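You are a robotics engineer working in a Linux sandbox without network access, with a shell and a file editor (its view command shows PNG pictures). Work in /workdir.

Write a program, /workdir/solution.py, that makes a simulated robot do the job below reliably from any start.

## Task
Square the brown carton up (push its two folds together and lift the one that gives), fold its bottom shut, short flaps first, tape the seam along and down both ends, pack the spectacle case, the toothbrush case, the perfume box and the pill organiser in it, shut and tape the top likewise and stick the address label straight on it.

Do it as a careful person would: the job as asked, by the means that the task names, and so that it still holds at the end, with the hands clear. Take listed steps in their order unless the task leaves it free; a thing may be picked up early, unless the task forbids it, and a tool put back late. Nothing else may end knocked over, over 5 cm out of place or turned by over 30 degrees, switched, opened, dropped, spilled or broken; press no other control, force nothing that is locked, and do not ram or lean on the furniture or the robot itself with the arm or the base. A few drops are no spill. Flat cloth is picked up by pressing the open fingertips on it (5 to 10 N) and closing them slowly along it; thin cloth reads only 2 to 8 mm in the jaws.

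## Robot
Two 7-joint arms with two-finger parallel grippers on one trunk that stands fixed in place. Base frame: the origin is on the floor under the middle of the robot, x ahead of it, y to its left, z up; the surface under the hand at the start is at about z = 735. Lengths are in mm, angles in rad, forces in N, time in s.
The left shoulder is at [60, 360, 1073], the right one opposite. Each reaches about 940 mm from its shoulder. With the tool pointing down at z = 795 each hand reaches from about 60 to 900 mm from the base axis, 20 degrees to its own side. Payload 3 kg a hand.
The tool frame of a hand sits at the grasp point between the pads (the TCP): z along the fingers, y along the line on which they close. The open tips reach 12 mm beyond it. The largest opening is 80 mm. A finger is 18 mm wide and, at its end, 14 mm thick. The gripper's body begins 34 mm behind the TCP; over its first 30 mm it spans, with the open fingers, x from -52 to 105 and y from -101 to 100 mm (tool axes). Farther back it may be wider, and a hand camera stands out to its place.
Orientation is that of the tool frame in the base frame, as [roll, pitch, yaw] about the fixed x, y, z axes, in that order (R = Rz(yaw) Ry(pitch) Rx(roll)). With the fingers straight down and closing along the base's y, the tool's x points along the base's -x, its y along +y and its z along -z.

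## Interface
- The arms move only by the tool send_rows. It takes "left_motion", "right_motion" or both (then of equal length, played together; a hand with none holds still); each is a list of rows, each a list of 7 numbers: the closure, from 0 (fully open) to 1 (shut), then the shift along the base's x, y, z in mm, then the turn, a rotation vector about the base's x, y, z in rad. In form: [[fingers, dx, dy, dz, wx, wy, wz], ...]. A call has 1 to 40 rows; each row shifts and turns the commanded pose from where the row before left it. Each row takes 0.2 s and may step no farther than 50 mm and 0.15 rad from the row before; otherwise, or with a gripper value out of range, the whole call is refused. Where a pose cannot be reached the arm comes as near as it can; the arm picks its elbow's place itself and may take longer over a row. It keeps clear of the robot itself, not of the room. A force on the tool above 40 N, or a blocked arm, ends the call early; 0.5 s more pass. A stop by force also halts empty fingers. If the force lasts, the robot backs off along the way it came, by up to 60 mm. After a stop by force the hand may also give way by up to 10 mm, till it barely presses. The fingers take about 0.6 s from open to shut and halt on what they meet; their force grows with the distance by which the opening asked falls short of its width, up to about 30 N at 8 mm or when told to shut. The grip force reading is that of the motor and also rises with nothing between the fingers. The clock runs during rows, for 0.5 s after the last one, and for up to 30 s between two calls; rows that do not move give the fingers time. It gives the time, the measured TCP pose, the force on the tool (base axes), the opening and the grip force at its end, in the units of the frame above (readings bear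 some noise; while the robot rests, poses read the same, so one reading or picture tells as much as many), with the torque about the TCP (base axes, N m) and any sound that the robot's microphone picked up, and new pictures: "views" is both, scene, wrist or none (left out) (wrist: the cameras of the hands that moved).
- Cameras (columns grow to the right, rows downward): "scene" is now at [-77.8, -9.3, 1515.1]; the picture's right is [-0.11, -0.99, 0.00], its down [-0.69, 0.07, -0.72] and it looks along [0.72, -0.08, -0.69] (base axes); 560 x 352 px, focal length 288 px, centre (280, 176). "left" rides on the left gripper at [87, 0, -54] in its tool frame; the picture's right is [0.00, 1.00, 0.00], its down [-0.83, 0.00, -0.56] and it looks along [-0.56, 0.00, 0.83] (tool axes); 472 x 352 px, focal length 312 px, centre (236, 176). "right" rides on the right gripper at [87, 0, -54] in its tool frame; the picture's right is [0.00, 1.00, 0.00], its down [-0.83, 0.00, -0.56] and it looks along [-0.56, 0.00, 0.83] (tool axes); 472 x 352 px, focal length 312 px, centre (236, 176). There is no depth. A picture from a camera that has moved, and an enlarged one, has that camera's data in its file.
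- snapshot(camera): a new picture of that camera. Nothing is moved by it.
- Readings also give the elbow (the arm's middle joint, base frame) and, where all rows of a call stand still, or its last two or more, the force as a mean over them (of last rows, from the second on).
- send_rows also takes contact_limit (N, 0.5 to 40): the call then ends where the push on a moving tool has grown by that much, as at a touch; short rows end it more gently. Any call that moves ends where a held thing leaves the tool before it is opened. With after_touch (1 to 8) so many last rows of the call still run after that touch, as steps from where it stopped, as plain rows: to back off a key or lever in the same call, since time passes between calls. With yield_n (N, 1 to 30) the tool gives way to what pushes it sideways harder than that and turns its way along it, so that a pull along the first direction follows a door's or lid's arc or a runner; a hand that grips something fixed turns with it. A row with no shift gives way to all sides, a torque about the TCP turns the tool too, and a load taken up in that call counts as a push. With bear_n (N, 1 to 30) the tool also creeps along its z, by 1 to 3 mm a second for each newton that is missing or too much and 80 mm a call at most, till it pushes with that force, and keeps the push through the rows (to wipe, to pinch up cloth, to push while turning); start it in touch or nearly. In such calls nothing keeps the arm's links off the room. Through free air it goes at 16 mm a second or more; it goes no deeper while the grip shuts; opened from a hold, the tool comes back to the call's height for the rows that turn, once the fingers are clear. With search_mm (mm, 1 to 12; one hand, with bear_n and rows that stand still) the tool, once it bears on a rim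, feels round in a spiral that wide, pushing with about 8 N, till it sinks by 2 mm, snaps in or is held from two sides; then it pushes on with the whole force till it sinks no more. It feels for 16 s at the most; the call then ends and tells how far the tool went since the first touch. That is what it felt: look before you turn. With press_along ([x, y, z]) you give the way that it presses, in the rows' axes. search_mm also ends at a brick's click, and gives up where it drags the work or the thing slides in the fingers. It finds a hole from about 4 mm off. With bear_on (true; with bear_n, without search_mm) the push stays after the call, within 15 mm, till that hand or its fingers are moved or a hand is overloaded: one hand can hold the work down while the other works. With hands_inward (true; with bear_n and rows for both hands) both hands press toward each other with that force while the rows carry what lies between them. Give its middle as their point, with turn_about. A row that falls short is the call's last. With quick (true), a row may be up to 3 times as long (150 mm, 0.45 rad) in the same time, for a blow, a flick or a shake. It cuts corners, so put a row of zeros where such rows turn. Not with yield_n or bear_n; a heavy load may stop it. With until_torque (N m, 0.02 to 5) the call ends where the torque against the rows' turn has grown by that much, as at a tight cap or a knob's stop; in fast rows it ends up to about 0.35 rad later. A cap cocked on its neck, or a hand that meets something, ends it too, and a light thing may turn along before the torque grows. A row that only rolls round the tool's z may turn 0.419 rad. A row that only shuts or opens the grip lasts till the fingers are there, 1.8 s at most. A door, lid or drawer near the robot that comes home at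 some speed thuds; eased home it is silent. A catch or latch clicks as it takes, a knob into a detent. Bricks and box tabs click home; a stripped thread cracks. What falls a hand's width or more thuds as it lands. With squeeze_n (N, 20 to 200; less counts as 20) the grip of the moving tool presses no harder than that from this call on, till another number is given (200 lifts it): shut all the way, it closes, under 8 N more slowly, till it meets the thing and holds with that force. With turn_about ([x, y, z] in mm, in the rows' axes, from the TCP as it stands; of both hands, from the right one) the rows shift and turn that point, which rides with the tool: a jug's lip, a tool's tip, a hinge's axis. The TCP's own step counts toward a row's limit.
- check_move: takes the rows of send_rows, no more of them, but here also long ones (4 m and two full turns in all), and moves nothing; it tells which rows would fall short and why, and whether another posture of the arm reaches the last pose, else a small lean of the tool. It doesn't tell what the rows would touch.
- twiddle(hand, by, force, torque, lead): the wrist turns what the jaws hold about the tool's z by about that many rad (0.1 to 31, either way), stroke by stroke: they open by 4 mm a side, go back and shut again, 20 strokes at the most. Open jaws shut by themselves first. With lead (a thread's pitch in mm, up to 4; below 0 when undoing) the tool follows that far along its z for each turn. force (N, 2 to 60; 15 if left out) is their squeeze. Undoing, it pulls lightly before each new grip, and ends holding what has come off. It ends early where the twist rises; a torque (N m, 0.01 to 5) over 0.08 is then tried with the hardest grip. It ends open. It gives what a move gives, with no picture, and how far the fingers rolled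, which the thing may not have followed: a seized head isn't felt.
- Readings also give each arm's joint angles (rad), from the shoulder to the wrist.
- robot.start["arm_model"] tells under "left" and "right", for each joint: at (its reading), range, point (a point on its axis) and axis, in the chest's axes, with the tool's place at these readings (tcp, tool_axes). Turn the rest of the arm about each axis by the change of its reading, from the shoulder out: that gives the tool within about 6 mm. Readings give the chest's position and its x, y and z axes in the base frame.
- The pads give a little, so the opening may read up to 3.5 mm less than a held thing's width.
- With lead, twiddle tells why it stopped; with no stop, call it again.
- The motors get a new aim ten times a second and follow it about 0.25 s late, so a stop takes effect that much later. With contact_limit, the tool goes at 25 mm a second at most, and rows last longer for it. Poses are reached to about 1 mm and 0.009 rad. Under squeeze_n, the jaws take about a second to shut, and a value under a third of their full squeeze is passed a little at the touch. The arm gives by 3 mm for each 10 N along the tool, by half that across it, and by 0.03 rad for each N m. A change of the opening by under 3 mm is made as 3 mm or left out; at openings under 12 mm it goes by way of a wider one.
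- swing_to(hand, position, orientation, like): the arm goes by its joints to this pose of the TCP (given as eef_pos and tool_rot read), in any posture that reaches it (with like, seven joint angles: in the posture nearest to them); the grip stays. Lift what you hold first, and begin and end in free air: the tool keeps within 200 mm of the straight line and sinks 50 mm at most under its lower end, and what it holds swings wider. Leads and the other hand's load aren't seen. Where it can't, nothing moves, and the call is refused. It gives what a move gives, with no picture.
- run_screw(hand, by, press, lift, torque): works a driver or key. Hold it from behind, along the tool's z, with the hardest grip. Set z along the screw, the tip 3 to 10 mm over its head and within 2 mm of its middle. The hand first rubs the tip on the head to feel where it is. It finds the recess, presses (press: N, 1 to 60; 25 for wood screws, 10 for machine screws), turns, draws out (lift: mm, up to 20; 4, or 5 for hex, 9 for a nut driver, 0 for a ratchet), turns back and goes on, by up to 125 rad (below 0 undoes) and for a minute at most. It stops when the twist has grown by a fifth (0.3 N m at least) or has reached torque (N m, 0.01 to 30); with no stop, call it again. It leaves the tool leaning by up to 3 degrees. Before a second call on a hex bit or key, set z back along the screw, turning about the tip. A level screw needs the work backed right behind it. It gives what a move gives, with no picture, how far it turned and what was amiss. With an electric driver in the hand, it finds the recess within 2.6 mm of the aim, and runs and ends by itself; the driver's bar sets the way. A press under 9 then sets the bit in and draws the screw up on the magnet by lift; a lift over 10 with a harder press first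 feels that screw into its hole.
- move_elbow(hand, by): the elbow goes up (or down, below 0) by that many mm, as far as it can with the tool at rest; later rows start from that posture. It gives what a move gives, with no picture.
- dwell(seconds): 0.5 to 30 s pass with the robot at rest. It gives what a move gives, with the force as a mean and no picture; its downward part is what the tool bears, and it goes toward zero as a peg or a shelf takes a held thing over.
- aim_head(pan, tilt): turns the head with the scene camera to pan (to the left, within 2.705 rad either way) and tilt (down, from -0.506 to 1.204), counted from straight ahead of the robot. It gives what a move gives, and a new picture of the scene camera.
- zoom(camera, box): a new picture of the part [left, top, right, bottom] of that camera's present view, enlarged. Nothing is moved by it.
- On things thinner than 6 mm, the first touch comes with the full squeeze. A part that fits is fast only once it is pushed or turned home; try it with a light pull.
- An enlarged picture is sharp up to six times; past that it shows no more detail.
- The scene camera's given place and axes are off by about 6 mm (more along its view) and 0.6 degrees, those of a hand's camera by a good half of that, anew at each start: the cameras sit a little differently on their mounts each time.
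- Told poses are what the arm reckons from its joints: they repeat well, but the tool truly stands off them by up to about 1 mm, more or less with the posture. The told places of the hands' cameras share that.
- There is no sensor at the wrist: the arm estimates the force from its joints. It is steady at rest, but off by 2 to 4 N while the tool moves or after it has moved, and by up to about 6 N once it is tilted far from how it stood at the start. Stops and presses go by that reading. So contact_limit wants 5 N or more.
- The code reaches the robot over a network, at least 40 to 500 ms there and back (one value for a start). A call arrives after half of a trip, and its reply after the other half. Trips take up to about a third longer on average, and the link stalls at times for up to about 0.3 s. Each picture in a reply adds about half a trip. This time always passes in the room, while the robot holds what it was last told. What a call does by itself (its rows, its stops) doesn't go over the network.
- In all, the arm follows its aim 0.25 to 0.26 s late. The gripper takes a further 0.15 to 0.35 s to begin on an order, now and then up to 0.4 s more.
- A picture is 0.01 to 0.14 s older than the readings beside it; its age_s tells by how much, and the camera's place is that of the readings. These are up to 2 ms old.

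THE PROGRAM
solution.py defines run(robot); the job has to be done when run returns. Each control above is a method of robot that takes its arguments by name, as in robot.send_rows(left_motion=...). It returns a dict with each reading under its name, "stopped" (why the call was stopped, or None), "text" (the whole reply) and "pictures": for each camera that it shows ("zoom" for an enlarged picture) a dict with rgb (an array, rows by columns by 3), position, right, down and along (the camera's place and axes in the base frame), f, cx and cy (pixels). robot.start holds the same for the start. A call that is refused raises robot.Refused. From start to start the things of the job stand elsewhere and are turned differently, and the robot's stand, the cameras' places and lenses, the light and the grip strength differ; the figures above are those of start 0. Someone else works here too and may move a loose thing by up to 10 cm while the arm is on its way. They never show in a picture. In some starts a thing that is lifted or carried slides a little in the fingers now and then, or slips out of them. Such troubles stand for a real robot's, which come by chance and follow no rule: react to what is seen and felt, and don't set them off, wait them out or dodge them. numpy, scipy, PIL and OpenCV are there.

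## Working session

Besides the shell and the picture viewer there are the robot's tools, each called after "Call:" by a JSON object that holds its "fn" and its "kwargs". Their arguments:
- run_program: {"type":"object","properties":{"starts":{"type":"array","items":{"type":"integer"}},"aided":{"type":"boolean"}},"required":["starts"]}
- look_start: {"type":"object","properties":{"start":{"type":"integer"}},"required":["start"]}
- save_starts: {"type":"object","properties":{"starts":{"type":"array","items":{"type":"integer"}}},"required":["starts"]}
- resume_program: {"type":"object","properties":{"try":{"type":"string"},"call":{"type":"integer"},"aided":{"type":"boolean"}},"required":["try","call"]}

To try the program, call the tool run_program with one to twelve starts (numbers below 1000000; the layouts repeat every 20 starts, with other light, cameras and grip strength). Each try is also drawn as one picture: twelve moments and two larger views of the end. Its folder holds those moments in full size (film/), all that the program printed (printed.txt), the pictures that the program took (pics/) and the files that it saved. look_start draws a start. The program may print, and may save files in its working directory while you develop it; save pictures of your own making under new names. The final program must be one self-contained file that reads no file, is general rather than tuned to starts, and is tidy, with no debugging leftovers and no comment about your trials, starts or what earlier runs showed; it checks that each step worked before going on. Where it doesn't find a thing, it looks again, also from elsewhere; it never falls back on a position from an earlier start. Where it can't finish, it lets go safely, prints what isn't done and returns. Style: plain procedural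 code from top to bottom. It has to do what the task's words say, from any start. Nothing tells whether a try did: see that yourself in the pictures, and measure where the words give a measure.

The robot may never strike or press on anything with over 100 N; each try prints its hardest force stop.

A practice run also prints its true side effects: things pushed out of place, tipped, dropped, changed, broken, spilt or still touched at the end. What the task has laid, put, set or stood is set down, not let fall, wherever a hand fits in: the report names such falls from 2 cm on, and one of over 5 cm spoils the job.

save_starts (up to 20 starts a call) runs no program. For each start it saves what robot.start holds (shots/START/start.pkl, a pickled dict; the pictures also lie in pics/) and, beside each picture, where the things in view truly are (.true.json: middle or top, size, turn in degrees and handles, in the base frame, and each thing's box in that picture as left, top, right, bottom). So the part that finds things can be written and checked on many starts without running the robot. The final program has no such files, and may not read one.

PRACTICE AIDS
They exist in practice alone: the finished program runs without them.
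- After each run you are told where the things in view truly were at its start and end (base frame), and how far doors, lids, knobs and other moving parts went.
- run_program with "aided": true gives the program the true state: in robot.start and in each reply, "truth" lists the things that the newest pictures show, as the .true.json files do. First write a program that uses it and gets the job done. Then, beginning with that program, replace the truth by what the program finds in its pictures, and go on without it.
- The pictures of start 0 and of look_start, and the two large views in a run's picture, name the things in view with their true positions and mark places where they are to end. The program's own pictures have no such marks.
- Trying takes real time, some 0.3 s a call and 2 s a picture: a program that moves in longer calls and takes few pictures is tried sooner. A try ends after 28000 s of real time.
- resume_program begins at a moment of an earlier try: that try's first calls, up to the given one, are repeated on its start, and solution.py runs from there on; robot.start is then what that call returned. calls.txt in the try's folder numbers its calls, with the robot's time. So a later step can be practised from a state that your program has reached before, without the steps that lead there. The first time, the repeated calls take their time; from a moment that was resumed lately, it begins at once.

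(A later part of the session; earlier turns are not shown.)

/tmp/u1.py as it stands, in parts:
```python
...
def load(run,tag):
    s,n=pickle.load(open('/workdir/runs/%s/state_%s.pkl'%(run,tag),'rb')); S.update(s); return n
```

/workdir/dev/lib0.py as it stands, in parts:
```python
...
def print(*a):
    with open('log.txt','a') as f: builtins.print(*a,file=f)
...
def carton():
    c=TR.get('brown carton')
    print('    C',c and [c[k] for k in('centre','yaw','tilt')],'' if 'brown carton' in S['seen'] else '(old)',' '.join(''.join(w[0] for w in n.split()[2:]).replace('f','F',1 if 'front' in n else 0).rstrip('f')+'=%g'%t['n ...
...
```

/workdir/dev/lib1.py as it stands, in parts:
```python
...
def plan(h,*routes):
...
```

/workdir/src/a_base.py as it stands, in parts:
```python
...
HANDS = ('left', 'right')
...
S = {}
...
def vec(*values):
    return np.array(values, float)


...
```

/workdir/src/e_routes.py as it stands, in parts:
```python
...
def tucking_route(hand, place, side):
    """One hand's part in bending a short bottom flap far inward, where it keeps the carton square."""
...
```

View /workdir/runs/114_start70/film.png

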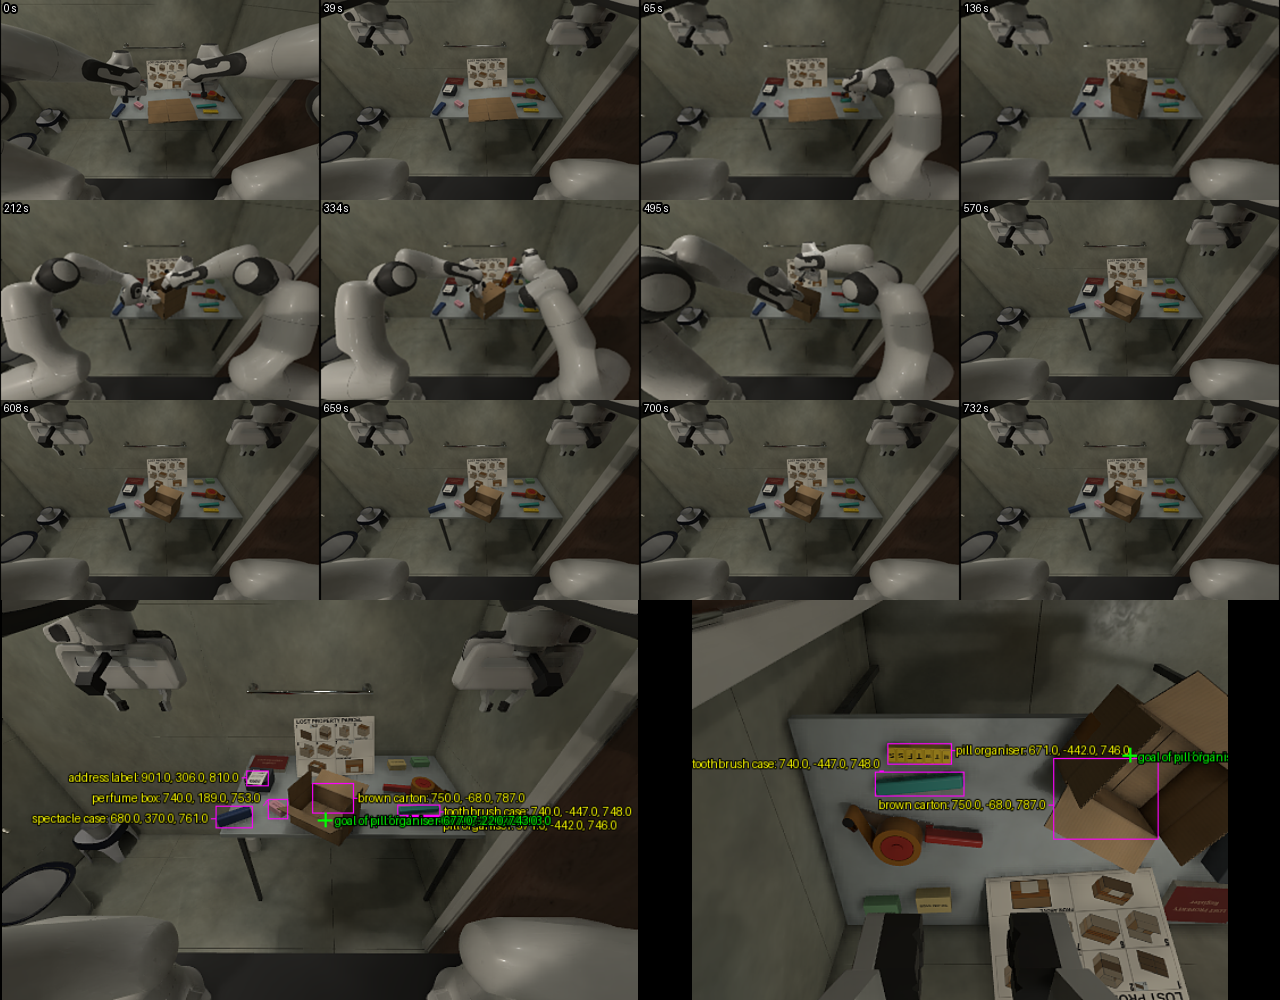

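View /workdir/runs/114_start73/film.png

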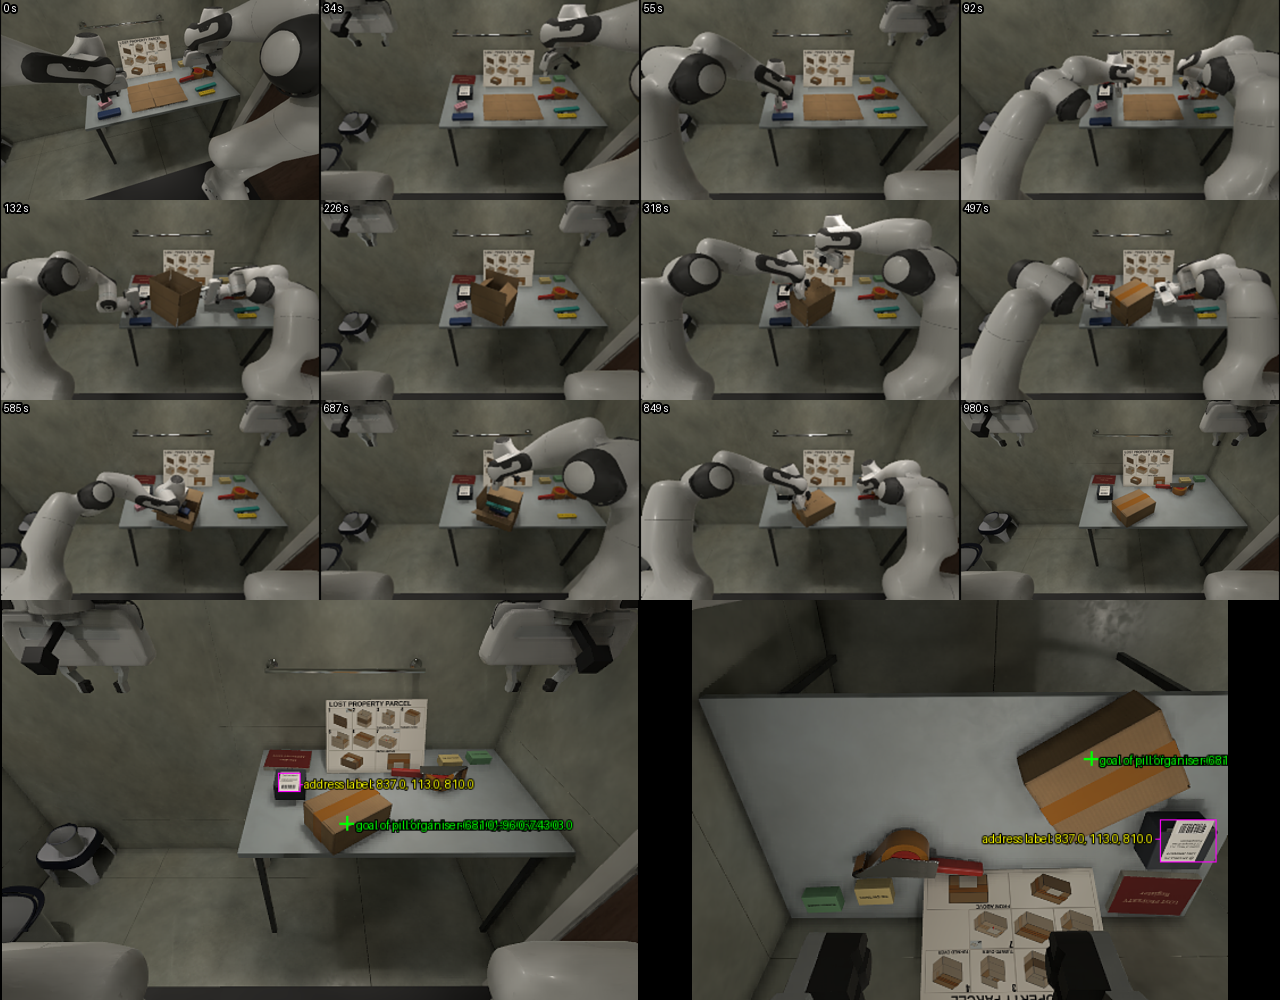

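View /workdir/runs/114_start75/film.png

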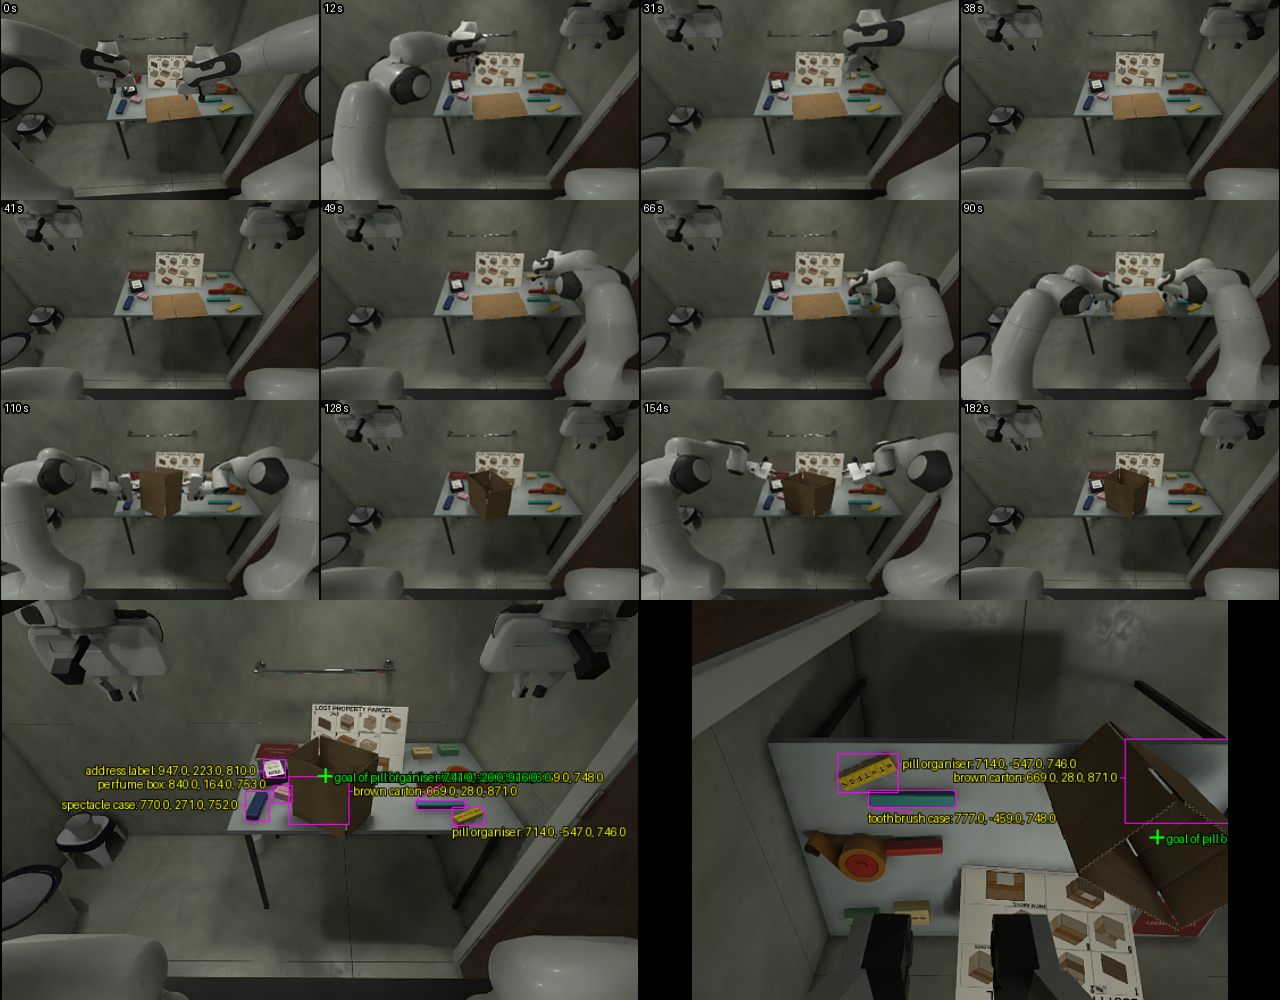

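```bash
cd /workdir; cat src/b_kin.py src/d_see.py
```

```text
# ---------------------------------------------------------------- the arms' kinematics

LIMITS = np.array([[-2.862, 2.862], [-1.727, 1.727], [-2.862, 2.862], [.105, 3.036],
                   [-2.862, 2.862], [-.575, 3.124], [-3.647, 2.076]])
SHOULDER = {'left': vec(60, 360, 1073), 'right': vec(60, -360, 1073)}
SENSE = {'left': vec(-1, 1, -1, 1, -1, 1, -1), 'right': np.ones(7)}
LINKS = np.array([[0, 0, 0], [0, 0, 0], [0, 0, 316], [82.5, 0, 0], [-82.5, 0, 384], [0, 0, 0], [-88, 0, 0]])
REST = vec(0, -.5, 0, 1.9, 0, 1.74, 0)
# Balls that fill an arm, as (link, centre, radius), and a hand without its fingers, as (centre, radius).
ARM_BALLS = [(2, (0, 0, 0), 58), (2, (0, 0, -100), 62), (3, (0, 68, 0), 50), (3, (0, -68, 0), 50),
             (3, (-82.5, 0, 80), 60), (4, (0, 0, -200), 62), (4, (0, 0, 0), 58), (4, (0, 85, 0), 48),
             (4, (0, -85, 0), 48), (6, (0, 0, -35), 50), (6, (0, 0, 60), 50)]
ARM_RADII = np.array([ball[2] for ball in ARM_BALLS])
HAND_BALLS = np.array([(0, y, z, r) for y in (-80, -54, -27, 0, 27, 54, 80) for z, r in ((-56, 23), (-80, 27))]
                      + [(-37, 0, -60, 15), (-37, 0, -80, 15), (55, 0, -68, 16), (86, 0, -62, 19)])


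def about(axis, angles):
    matrix = np.zeros(np.shape(angles) + (3, 3))
    j, k = (axis + 1) % 3, (axis + 2) % 3
    matrix[..., axis, axis] = 1
    matrix[..., j, j] = matrix[..., k, k] = np.cos(angles)
    matrix[..., k, j] = np.sin(angles)
    matrix[..., j, k] = -np.sin(angles)
    return matrix


def chain(hand, q):
    """The frames of the seven joints and of the tool, for any array of postures."""
    q = q * SENSE[hand]
    p, R, frames = SHOULDER[hand], np.eye(3), []
    for i in range(7):
        p = p + R @ LINKS[i]
        R = R @ about(1 if i % 2 else 2, q[..., i])
        frames.append((p + 0 * R[..., 0], R))
    return frames + [(p + 207 * R[..., 2], R)]


def arm_balls(hand, q):
    frames = chain(hand, q)
    return np.stack([frames[i][0] + frames[i][1] @ vec(*centre) for i, centre, _ in ARM_BALLS], -2)


def hand_balls(p, R, closure=0.):
    """Rows of centre and radius that fill a hand with its fingers."""
    half = 40 * (1 - closure)
    fingers = [(0, side * (half + r - 1), z, r) for side in (1, -1) for z, r in ((5, 8), (-9, 10), (-24, 13))]
    balls = np.vstack([fingers, HAND_BALLS])
    return np.c_[p + balls[:, :3] @ R.T, balls[:, 3]]


def swept(route):
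    """The balls of a hand all along a route."""
    return np.vstack([hand_balls(*route[0])] + [hand_balls(p, R, *b[2:]) for a, b in zip(route, route[1:]) for p, R in between(a, b, 12, .12)])


def specks(boxes):
    """Balls of no size all over the boxes."""
    shares = np.mgrid[0:1:9j, 0:1:3j, 0:1:3j].reshape(3, -1).T
    return np.vstack([np.c_[box[0] + shares @ (box[[4, 2, 1]] - box[0]), 0 * shares[:, 0]] for box in boxes])


def room(balls, boxes, by=0.):
    """The least gap between the boxes and the balls, shifted by so much; it is exact up to 30 mm."""
    low = balls[balls[:, 2] - balls[:, 3] < np.max(boxes, axis=(0, 1))[2] + 30]
    return (distance(low[:, :3] + by, boxes) - low[:, 3]).min(initial=30)


def postures(hand, p, R, n=120):
    """All postures that reach a pose, for n angles of the last joint."""
    q7 = np.tile(np.linspace(-np.pi, np.pi, n, endpoint=False), 4)
    wrist_over, shoulder = np.repeat([0, 0, 1, 1], n), np.repeat([1, -1, 1, -1], n)
    R6 = R @ about(2, -q7)
    wrist = p - 207 * R[:, 2] + 88 * R6[..., 0] - SHOULDER[hand]
    a, b = 316 * 384 - 82.5 ** 2, 82.5 * 700
    with np.errstate(invalid='ignore', divide='ignore'):
        q4 = np.arctan2(b, a) + np.arccos(((wrist ** 2).sum(1) - 2 * 82.5 ** 2 - 316 ** 2 - 384 ** 2) / 2 / np.hypot(a, b))
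        u = about(1, -q4) @ vec(82.5, 0, 316) + LINKS[4]
        w = np.einsum('nji,nj->ni', R6, wrist)
        q5 = np.arcsin(-w[:, 1] / u[:, 0])
    q5 = np.where(wrist_over, np.pi - q5, q5)
    q6 = np.arctan2(u[:, 0] * np.cos(q5), u[:, 2]) - np.arctan2(w[:, 0], w[:, 2])
    z = R6 @ about(1, -q6) @ about(2, -q5) @ about(1, -q4)
    q1 = np.arctan2(shoulder * z[:, 1, 2], shoulder * z[:, 0, 2])
    q2 = shoulder * np.arccos(np.clip(z[:, 2, 2], -1, 1))
    q3 = np.arctan2(shoulder * z[:, 2, 1], -shoulder * z[:, 2, 0])
    q = np.stack([q1, q2, q3, q4, q5, q6, q7], 1) * SENSE[hand]
    q = wrap(q[np.isfinite(q).all(1)] - LIMITS.mean(1), 2 * np.pi) + LIMITS.mean(1)
    return q[((q > LIMITS[:, 0]) & (q < LIMITS[:, 1])).all(1)]


def in_reach(hand, waypoint):
    """Whether the arm gets there without stretching out straight."""
    return (postures(hand, *waypoint[:2])[:, 3] > .75).any()


def track(hand, q, poses):
    """The joint paths (pose, posture, joint) that the arm takes along the poses from the postures q."""
    q, path = np.atleast_2d(q), []
    for p, R in poses:
        for _ in range(3):
            frames = chain(hand, q)
            tip, facing = frames[-1]
            axes = np.stack([frames[i][1][..., 1 if i % 2 else 2] * SENSE[hand][i] for i in range(7)], 1)
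            arms = tip[:, None] - np.stack([frames[i][0] for i in range(7)], 1)
            J = np.concatenate([np.cross(axes, arms) / 1000, axes], 2)
            error = np.concatenate([(p - tip) / 1000, Rotation.from_matrix(R @ facing.transpose(0, 2, 1)).as_rotvec()], 1)
            change = J @ np.linalg.solve(J.transpose(0, 2, 1) @ J + 1e-4 * np.eye(6), error[..., None])
            q = q + np.clip(change[..., 0], -.3, .3)
        path.append(q)


# ---------------------------------------------------------------- pictures

# Colours against the table's grey, as (least hue, most hue, least saturation, most saturation, least brightness).
COLOURS = {'carton': (15, 48, .25, 9, .08), 'tape': (20, 47, .78, 9, .1), 'gun': (-15, 50, .52, 9, .08),
           'hub': (-20, 17, .45, 9, .12),
           'spectacle case': (-170, -105, .22, 9, .1), 'perfume box': (-55, 4, .12, .55, .45),
           'toothbrush case': (155, 205, .32, 9, .1), 'pill organiser': (46, 75, .65, 9, .2),
           'label': (-180, 180, 0, .2, 1.22), 'paper': (-180, 180, 0, .22, .65), 'not dark': (-180, 180, 0, 9, .65)}


def project(view, points, mount=None):
    """Pixels and depths of points; mount is the camera's error as a shift and a rotation vector."""
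    mount = S['mount'][view['camera']] if mount is None else mount
    local = ((points - view['position']) @ view['axes'].T - mount[:3]) @ Rotation.from_rotvec(mount[3:]).as_matrix()
    depth = np.maximum(local[..., 2:], 5.)
    return view['f'] * local[..., :2] / depth + vec(view['cx'] - .5, view['cy'] - .5), depth[..., 0]


def on_level(view, pixel, z):
    """Where the ray through a pixel meets the height z."""
    mount = S['mount'][view['camera']]
    ray = vec(pixel[0] + .5 - view['cx'], pixel[1] + .5 - view['cy'], view['f'])
    ray = Rotation.from_rotvec(mount[3:]).apply(ray) @ view['axes']
    origin = view['position'] + mount[:3] @ view['axes']
    return origin + ray * (z - origin[2]) / min(ray[2], -1e-6)


def sample(image, pixels):
    """An image's values at these pixels, and nan outside it."""
    grid = np.clip(pixels, -9, 9999).astype(np.float32).reshape(-1, 1 if pixels.ndim < 3 else pixels.shape[-2], 2)
    values = cv2.remap(image.astype(np.float32), grid, None, cv2.INTER_LINEAR, borderValue=(np.nan,) * 3)
    return values.reshape(pixels.shape[:-1] + image.shape[2:])


def silhouette(view, boxes):
    image = np.zeros(view['rgb'].shape[:2], np.uint8)
    for pixels in project(view, boxes)[0]:
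        cv2.fillConvexPoly(image, cv2.convexHull(np.clip(pixels * 8, -1e5, 1e5).astype(np.int32)), 1, shift=3)
    return image


def hidden_by_robot(view):
    """The pixels that the robot itself covers."""
    hidden = np.zeros(view['rgb'].shape[:2], np.uint8)
    for hand in HANDS:
        p, R = pose(hand)
        half = S[hand + '_width'] / 2
        fingers = [block((-11, side * (half - 1), -36), (11, side * (half + thick), tip), R.T, p)
                   for side in (1, -1) for thick, tip in ((18, 14), (30, -12))]
        hidden |= silhouette(view, np.array(fingers))
        if hand == view['camera']:
            continue
        arm = np.c_[arm_balls(hand, joints(hand)), ARM_RADII]
        limbs = [np.linspace(arm[i], arm[j], 6) for i, j in ((0, 1), (4, 5), (5, 7), (5, 8), (6, 9), (9, 10))]
        balls = np.vstack(limbs + [arm, hand_balls(p, R)[6:]])
        for pixel, depth, radius in zip(*project(view, balls[:, :3]), balls[:, 3]):
            if depth > radius and np.abs(pixel).max() < 1e4:
                cv2.circle(hidden, (int(pixel[0]), int(pixel[1])), int(view['f'] * (radius + 6) / depth), 1, -1)
    return hidden > 0


def make_view(camera, picture):
    view = dict(picture, camera=camera, axes=np.array([picture[k] for k in ('right', 'down', 'along')], float))
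    view['hidden'] = hidden_by_robot(view)
    return view


def set_white(views):
    """Take a camera's grey from the middle of the table."""
    near, right, left = S['table']
    grid = np.mgrid[near + 20:near + 340:40j, right + 230:left - 100:60j].reshape(2, -1).T
    points = np.c_[grid, np.full(len(grid), TABLE)]
    colours = np.vstack([sample(np.where(v['hidden'][..., None], np.nan, v['rgb']), project(v, points)[0]) for v in views])
    logs = np.log(colours[np.isfinite(colours).all(1)] + 5)
    greys = logs[np.ptp(logs, axis=1) < .28]
    white = np.median(greys if len(greys) > 20 else logs, axis=0)
    for reach in (.2, .12, .08):
        off = logs - white
        near = (np.ptp(off, axis=1) < reach) & (np.abs(off[:, 1]) < .3)
        white = np.median(logs[near], axis=0) if near.any() else white
    S['white'][views[0]['camera']] = np.exp(white) - 5


def mask(view, colour):
    """Which pixels have this colour."""
    if colour not in view:
        light = cv2.GaussianBlur(view['rgb'].astype(np.float32), (0, 0), .8) / S['white'][view['camera']]
        r, g, b = np.log(light + .02).transpose(2, 0, 1)
        x, y = (2 * r - g - b) / 6 ** .5, (g - b) / 2 ** .5
        hue0, hue1, pale, deep, dark = COLOURS[colour]
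        saturation = np.hypot(x, y)
        view[colour] = (((np.degrees(np.arctan2(y, x)) - hue0) % 360 <= hue1 - hue0) & (saturation >= pale) & (saturation < deep)
                        & (light.max(2) > dark))
    return view[colour]


def outline(view, boxes, colour, reach):
    """Match points on the outline of the boxes with the nearest border of the colour, within reach mm.

    Gives the points (as two corners and a share), the normals in mm a pixel, the matched pixels and the number tried.
    """
    pixels = project(view, boxes)[0]
    ends, shares = [], []
    for k, corners in enumerate(pixels):
        hull = cv2.convexHull(corners.astype(np.float32), returnPoints=False)[:, 0]
        for i, j in zip(hull, np.roll(hull, -1)):
            n = min(int(np.linalg.norm(corners[j] - corners[i]) / 5), 150)
            ends += [(8 * k + i, 8 * k + j)] * n
            shares += list((np.arange(n) + .5) / n)
    ends, shares = np.array(ends + [(0, 7)]), np.array(shares + [.5])[:, None]
    a, b = boxes.reshape(-1, 3)[ends.T]
    at, depth = project(view, a + (b - a) * shares)
    along = np.diff(pixels.reshape(-1, 2)[ends], axis=1)[:, 0]
    normal = along[:, ::-1] * vec(1, -1) / (np.linalg.norm(along, axis=1, keepdims=True) + 1e-9)
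    scale = depth / view['f']
    offsets = np.linspace(-1, 1, 41) * np.maximum(reach / scale, 2.5)[:, None]
    lines = at[:, None] + offsets[..., None] * normal[:, None]
    seen = (sample(silhouette(view, boxes), at + 2.5 * normal) < .1) & (sample(view['hidden'], lines).sum(1) == 0)
    profile = sample(cv2.GaussianBlur(mask(view, colour).astype(np.float32), (0, 0), 1), lines) - .5
    steps = (profile[:, :-1] >= 0) & (profile[:, 1:] < 0)
    rows, i = np.arange(len(at)), np.where(steps, np.abs(np.arange(40) - 19.5), 99).argmin(1)
    found = seen & steps[rows, i]
    part = profile[rows, i] / (profile[rows, i] - profile[rows, i + 1] + 1e-9)
    border = lines[rows, i] + part[:, None] * (lines[rows, i + 1] - lines[rows, i])
    return ends[found], shares[found], (normal * scale[:, None])[found], border[found], seen.sum()


def fit(model, guess, spread, colour, views, reaches=(14, 8, 4), cameras=()):
    """Fit model(*values) to the borders of a colour, and with it the mounts of the named cameras.

    The values stay within about spread of the guess. Gives them and the share of the outline that matches.
    """
    n = len(guess)
    values = np.r_[guess, np.zeros(6 * len(cameras))]
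    prior = values.copy()
    spread = np.r_[spread, np.ravel([vec(4, 4, 7, .008, .008, .008) * (1 if c == 'scene' else .55) for c in cameras])]

    def errors(values):
        corners = model(*values[:n]).reshape(-1, 3)
        mounts = dict(zip(cameras, values[n:].reshape(-1, 6)))
        out = []
        for view, (ends, shares, normal, border, _) in zip(views, matches):
            a, b = corners[ends.T]
            out.append(((project(view, a + (b - a) * shares, mounts.get(view['camera']))[0] - border) * normal).sum(1))
        return np.concatenate(out)

    def cost(values):
        off = errors(values)
        return np.r_[np.sign(off) * np.sqrt(np.log1p((off * 4 / reach) ** 2)), 2 * (values - prior) / spread]

    for reach in reaches:
        matches = [outline(view, model(*values[:n]), colour, reach) for view in views]
        values = least_squares(cost, values, x_scale=spread, max_nfev=12).x
        S['mount'].update(zip(cameras, values[n:].reshape(-1, 6)))
    return values[:n], (np.abs(errors(values)) < 2.5).sum() / max(sum(match[4] for match in matches), 25)


def search(model, starts, colour, views):
    """From each start, shift and turn the model till it covers the most of the colour; the best come first."""
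    gains = [np.where(view['hidden'], 0, mask(view, colour) * 2 - 1).astype(np.int8) for view in views]

    def cover(values):
        boxes = model(*values)
        return sum((silhouette(view, boxes) * gain).sum() for view, gain in zip(views, gains))

    results = []
    for start in starts:
        values = np.array(start, float)
        best = cover(values)
        for step in (24, 12, 6, 3):
            for _ in range(8):
                trials = values + np.eye(3, len(values))[[0, 1, 2, 0, 1, 2]] * vec(1, 1, .6, -1, -1, -.6)[:, None] * step
                scores = [cover(trial) for trial in trials]
                if max(scores) <= best:
                    break
                values, best = trials[np.argmax(scores)], max(scores)
        results.append((best, values))
    return [values for _, values in sorted(results, key=lambda result: -result[0])]


def on_feeder(view, place):
    """The share of the feeder round a label at this place that is dark, as it should be."""
    rim = (silhouette(view, feeder(*place[:2], 0)) > silhouette(view, label(*place[:2], 0))) & ~view['hidden']
    return (rim & ~mask(view, 'not dark')).sum() / max(rim.sum(), 1)


def patches(view, colour, z, area):
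    """The places, at height z, of the patches of a colour that are about area mm2 large in the picture."""
    image = cv2.morphologyEx((mask(view, colour) & ~view['hidden']).astype(np.uint8), cv2.MORPH_OPEN, np.ones((2, 2), np.uint8))
    _, _, stats, middles = cv2.connectedComponentsWithStats(image)
    found = []
    for pixels, middle in zip(stats[1:, cv2.CC_STAT_AREA], middles[1:]):
        place = on_level(view, middle, z)
        ratio = pixels * (project(view, place)[1] / view['f']) ** 2 / area
        if .15 < ratio < 3 and 380 < place[0] < 1200 and abs(place[1]) < 850 and (colour != 'label' or on_feeder(view, place) > .45):
            found.append((abs(np.log(ratio)), place))
    return [place for _, place in sorted(found, key=lambda patch: patch[0])[:4]]
```

```bash
cd /workdir; cat /tmp/u1.py; ls runs/109_start51 | head -5; ls runs/109_start51/*.pkl | wc -l; nproc; cat > /tmp/v1.py <<'EOF'
exec(open('/tmp/u1.py').read())
load('109_start55','2')
print(S['table'],S['site'],S['place'])
for x,y in ((741,-20),(735,-25),(735,-55),(750,-45),(700,-95),(685,-95),(700,-120)):
  for yaw in (50,56,64,72,80):
    place=vec(x,y,yaw); S['boxes']['carton']=carton(*place)
    print(place,[[round(float(plan(h,[tucking_route(h,place,side)])[0])) for h in HANDS] for side in (1,-1)] if all(np.isfinite(plan(h,[tucking_route(h,place,side)])[0]) for h in HANDS for side in (1,-1)) else 'inf')
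EOF
python3 /tmp/v1.py
```

```text
import glob,pickle,numpy as np
exec(''.join(open(f).read() for f in sorted(glob.glob('/workdir/src/?_*.py'))))
np.set_printoptions(precision=1,suppress=True,linewidth=200)
def load(run,tag):
    s,n=pickle.load(open('/workdir/runs/%s/state_%s.pkl'%(run,tag),'rb')); S.update(s); return n
calls.txt
f005_0.png
f024.pkl
f024_0.png
f024_1.png
70
2
(np.float64(644.0), np.float64(-736.0), np.float64(372.0)) [734. -25.  64.] {'flat carton': array([ 750.3, -123.9,    4.8]), 'spectacle case': array([770.1, 271.7,  -8.9]), 'perfume box': array([840.4, 164. ,  65.6]), 'toothbrush case': array([ 766.2, -458.4,  -89.8]), 'pill organiser': array([ 712.1, -546.1,  114.5]), 'tape gun': array([ 900.9, -452.9,  -86.5]), 'label': array([948.5, 222.4,  17.5]), 'carton': array([734., -25.,  64.])}
[741. -20.  50.] inf
[741. -20.  56.] inf
[741. -20.  64.] inf
[741. -20.  72.] inf
[741. -20.  80.] [[12, 11], [11, 11]]
[735. -25.  50.] inf
[735. -25.  56.] inf
[735. -25.  64.] inf
[735. -25.  72.] inf
[735. -25.  80.] [[12, 11], [11, 11]]
[735. -55.  50.] inf
[735. -55.  56.] inf
[735. -55.  64.] inf
[735. -55.  72.] inf
[735. -55.  80.] [[12, 11], [11, 11]]
[750. -45.  50.] inf
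[750. -45.  56.] inf
[750. -45.  64.] inf
[750. -45.  72.] inf
[750. -45.  80.] [[12, 11], [11, 11]]
[700. -95.  50.] inf
[700. -95.  56.] inf
[700. -95.  64.] inf
[700. -95.  72.] [[12, 11], [11, 11]]
[700. -95.  80.] [[12, 12], [11, 11]]
[685. -95.  50.] inf
[685. -95.  56.] inf
[685. -95.  64.] inf
[685. -95.  72.] [[12, 11], [11, 11]]
[685. -95.  80.] [[12, 12], [11, 11]]
[ 700. -120.   50.] inf
[ 700. -120.   56.] inf
[ 700. -120.   64.] inf
[ 700. -120.   72.] [[12, 12], [12, 11]]
[ 700. -120.   80.] [[12, 12], [11, 11]]
```

```bash
cd /workdir; cat > /tmp/v1.py <<'EOF'
exec(open('/tmp/u1.py').read())
load('109_start55','2')
for x,y in ((741,-20),(735,-55),(760,-25),(700,-95),(700,-125),(725,-110)):
  out=[]
  for yaw in (50,56,64,72,80):
    place=vec(x,y,yaw); S['boxes']['carton']=carton(*place)
    out.append(' '.join('/'.join('%.0f'%plan(h,[tucking_route(h,place,side)])[0] for h in HANDS) for side in (1,-1)))
  print(x,y,' | '.join(out))
EOF
python3 /tmp/v1.py; grep -h -A3 "## square the" runs/109*/log.txt | grep "^\S* carton" | cut -c1-150
```

```text
741 -20 inf/11 inf/11 | inf/11 inf/11 | 12/11 inf/11 | 12/11 inf/11 | 12/11 11/11
735 -55 inf/11 inf/11 | inf/11 inf/11 | 12/11 inf/11 | 12/11 inf/11 | 12/11 11/11
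760 -25 inf/11 inf/11 | inf/11 inf/11 | inf/11 inf/11 | 12/11 inf/11 | 12/11 12/11
700 -95 inf/11 inf/11 | 12/11 inf/11 | 12/11 inf/11 | 12/11 11/11 | 12/12 11/11
700 -125 inf/11 inf/11 | inf/11 inf/11 | 12/12 inf/11 | 12/11 12/11 | 12/12 11/11
725 -110 inf/12 inf/11 | inf/11 inf/11 | 12/11 inf/11 | 12/11 inf/11 | 12/11 11/11
[110] carton [684.4 -20.1  64.8  -1.7  -0.3  -2.5  -0.1  -2.1] err [ 0.8  1.6 -0.2] [0.92] 
[78] carton [733.3 -27.1  63.8  -2.4  -0.2  -1.7  -0.5  -1.9] err [ 0.7  0.6 -1.2] [0.93] 
[61] carton [681.5 -18.8  63.9  -1.5   0.2  -1.7  -0.5  -2.4] err [-0.5  2.3 -0.1] [0.94] 
[78] carton [680.2 -26.6  63.5  -1.7  -0.2  -2.5   0.2  -3.4] err [ 1.2  3.5 -0.5] [0.92] 
[90] carton [679.1 -76.7  43.6  -0.5  -0.1   0.4   0.1  43.8] err [-60.2 -22.3  -0.4] [0.32, 0.9] ri=0.1
[94] carton [679.2 -77.   43.8  -0.2  -0.1   0.6   1.1  43.8] err [-60.  -22.6  -0.2] [0.2, 0.91] ba=0.1 fr=0 le=-0 ri=0.1
[102] carton [688.1 -92.9  63.8  -1.4   0.4   1.3   2.2  47.3] err [-52.9 -42.9  -0.2] [0.12, 0.94] ri=0.1
[78] carton [679.9 -20.   63.6  -1.8   0.3  -1.4  -1.2  -2.7] err [-1.   2.  -0.4] [0.91] 
[79] carton [708.  -70.1  64.5  -1.3   0.2   0.   -0.5  -2.5] err [ 1.4  2.6 -0.5] [0.92] 
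[78] carton [683.2 -18.5  64.7  -1.7  -0.4  -3.1   0.1  -1.9] err [ 0.6  1.1 -0.3] [0.94] 
```

```bash
cd /workdir; for d in runs/0[5-9]* runs/1*; do [ -f $d/log.txt ] && grep -B1 -E "^\[[0-9]+\] +(send_rows|swing_to).*left the tool" $d/log.txt | grep -v "^--" | cut -c1-75 | sed "s|the held thing left the tool.*||" | paste - - | sed "s|^|$(basename $d) |"; done | cut -c1-200 | tail -50; for s in 69 70 73 74 76; do echo $s; grep -n -i "left the\|stopped" runs/114_start$s/calls.txt | head -3; done
```

```text
077_start0 [353] hub 50966 0.035 true tcp [58.5 -1.6  3.9] dir [93.8 16.6  0.2] grip 2	[356]    swing_to heard: thud | stopped (right hand): the held thing left t
083_start0 [264] perfume box ('left',) [705.3 297.8  14.3] err [-0.7 -0.2  0.3] [0.83,	[269]    send_rows heard: thud | stopped in row 4 (left hand): the held thi
083_start0 [291] perfume box ('left',) [706.9 299.2  13.4] err [-1.1 -0.8  0.4] [0.86,	[296]    send_rows stopped in row 3 (left hand): the held thing left the to
085_start1 [165] press 11.3 in 6 [0.1, 4.3, 4.7, 4.6, 5.3, 6.0] F [-4.0, 4.3, -2.9]	[169]    swing_to heard: thud | stopped (right hand): the held thing left t
088_start1 [275] toothbrush case ('right',) [ 716.1 -373.4  -93.6] err [ 1.1 -0.4 -0.6	[280]    send_rows heard: thud | stopped in row 4 (right hand): the held th
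088_start1 [392] hub 53222 0.012 true tcp [54.5  0.4  2.2] dir [93.2 18.1  0.3] grip 2	[394]    send_rows stopped in row 4 (right hand): the held thing left the t
093_start51 [152] hub 50718 0.000 true tcp [56.9  0.   3.1] dir [93.2 16.9 -0. ] grip 2	[154]    send_rows heard: thud | stopped in row 7 (right hand): the held th
093_start58 [276] toothbrush case ('right',) [ 708.  -420.8   68.7] err [ 3.   0.2 -0.3	[280]    send_rows stopped in row 5 (right hand): the held thing left the t
109_start51 [404] hub 48980 0.037 true tcp [55.5  0.1  2.6] dir [93.3 17.3 -0.4] grip 2	[406]    send_rows heard: thud | stopped in row 10 (right hand): the held t
109_start57 [275] toothbrush case ('right',) [ 696.4 -392.6   80.9] err [ 2.4  0.4 -0.1	[281]    swing_to heard: thud | stopped (right hand): the held thing left t
109_start60 [231] hub 53351 0.012 true tcp [53.3 -0.2  2.8] dir [93.5 16.4 -0. ] grip 4	[232]    send_rows stopped in row 9 (right hand): the held thing left the t
110_start51 [59] toothbrush case ('right',) [ 700.6 -358.7   86.5] err [ 1.6 -0.7  0.5]	[63]    send_rows stopped in row 5 (right hand): the held thing left the to
110_start51 [200] hub 0 1.000 true tcp [19.5  0.2 18. ] dir [ 85.7 -17.1  37.1] grip 22	[202]    swing_to heard: thud | stopped (right hand): the held thing left t
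110_start65 [138] goal 40 1 [ 776.2 -343.5  -51.3]	[143]    send_rows stopped in row 27 (right hand): the held thing left the 
69
70
73
74
76
```

```bash
cd /workdir; cat dev/g5.py; cat dev/f.sh; cat dev/mont.py; sed -n 400,437p runs/114_start73/calls.txt | tr '\n' ';'
```

```text
def extra_step():
    place = locate('tape gun')
    take_gun(); lay_gun_down(); place = S['place']['tape gun']
    k = int(S['place']['spectacle case'][1]); d = (30, 40, 65, 50)[k % 4]; side = -1 if k % 3 else 1
    roll = place[:2] + 130 * heading(place[2])[0][:2] + vec(12, 0)
    goal = vec(*(roll - (130 if d < 90 else 95) * heading(place[2] + d)[0][:2]), place[2] + d); log('goal', d, side, goal)
    up, down = hanging_route(place, 1), hanging_route(goal, side)[::-1]
    down[-1] = raised(down[-1], 18 * UP)
    way = [(up[0][0] + 150 * UP, up[0][1], .38), (*up[0][:2], .38)] + up
    enter('right', [way]); go('right', way[1], step=10); grip('right', 1., squeeze_n=20); S['held']['right'] = up[0][:2]
    go('right', *up, step=12); go('right', *enter('right', [down]), step=8)
    del S['held']['right']; grip('right', .55, squeeze_n=200); shift('right', 150 * UP); rest('right'); head_view(); log(TR['red tape gun']); mark('flipped')
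    attempt(tape, tries=1); mark(6); head_view(); log(TR['red tape gun'])
f () 
{ 
    awk -v a=$2 -v b=$3 '{n=substr($1,2)+0; if(n>=a&&n<=b)print}' runs/$1/log.txt | cut -c1-230 | sed 's/  */ /g'
}
import sys
from PIL import Image, ImageDraw
def mont(files,out,cols=2,scale=1.0,label=True):
    ims=[Image.open(f).convert('RGB') for f in files]
    if scale!=1: ims=[i.resize((int(i.width*scale),int(i.height*scale)),Image.LANCZOS) for i in ims]
    w=max(i.width for i in ims);h=max(i.height for i in ims)
    rows=(len(ims)+cols-1)//cols
    M=Image.new('RGB',(w*cols,h*rows))
    for k,i in enumerate(ims):
        if label: ImageDraw.Draw(i).text((3,3),files[k].split('/')[-1],fill=(255,255,0))
        M.paste(i,((k%cols)*w,(k//cols)*h))
    M.save(out)
if __name__=='__main__':
    mont(sys.argv[3:],'/workdir/m.png',int(sys.argv[1]),float(sys.argv[2]))
400 892.8 s send_rows;401 895.0 s send_rows;402 896.4 s send_rows;403 897.8 s send_rows;404 899.1 s send_rows;405 900.5 s send_rows;406 905.5 s send_rows;407 907.1 s send_rows;408 909.4 s send_rows;409 911.9 s send_rows;410 919.0 s send_rows;411 923.9 s send_rows;412 925.4 s send_rows;413 926.7 s send_rows;414 928.0 s send_rows;415 929.1 s send_rows;416 930.1 s send_rows;417 933.2 s send_rows;418 940.8 s send_rows;419 943.0 s send_rows;420 945.9 s swing_to;421 948.0 s swing_to;422 949.5 s send_rows;423 952.9 s swing_to;424 956.2 s swing_to;425 957.8 s send_rows;426 958.3 s zoom;427 958.9 s snapshot;428 961.1 s send_rows;429 963.2 s send_rows;430 965.0 s send_rows;431 968.5 s swing_to;432 969.8 s send_rows;433 971.0 s send_rows;434 973.1 s send_rows;435 974.4 s send_rows;436 975.5 s send_rows;437 979.8 s swing_to;
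```

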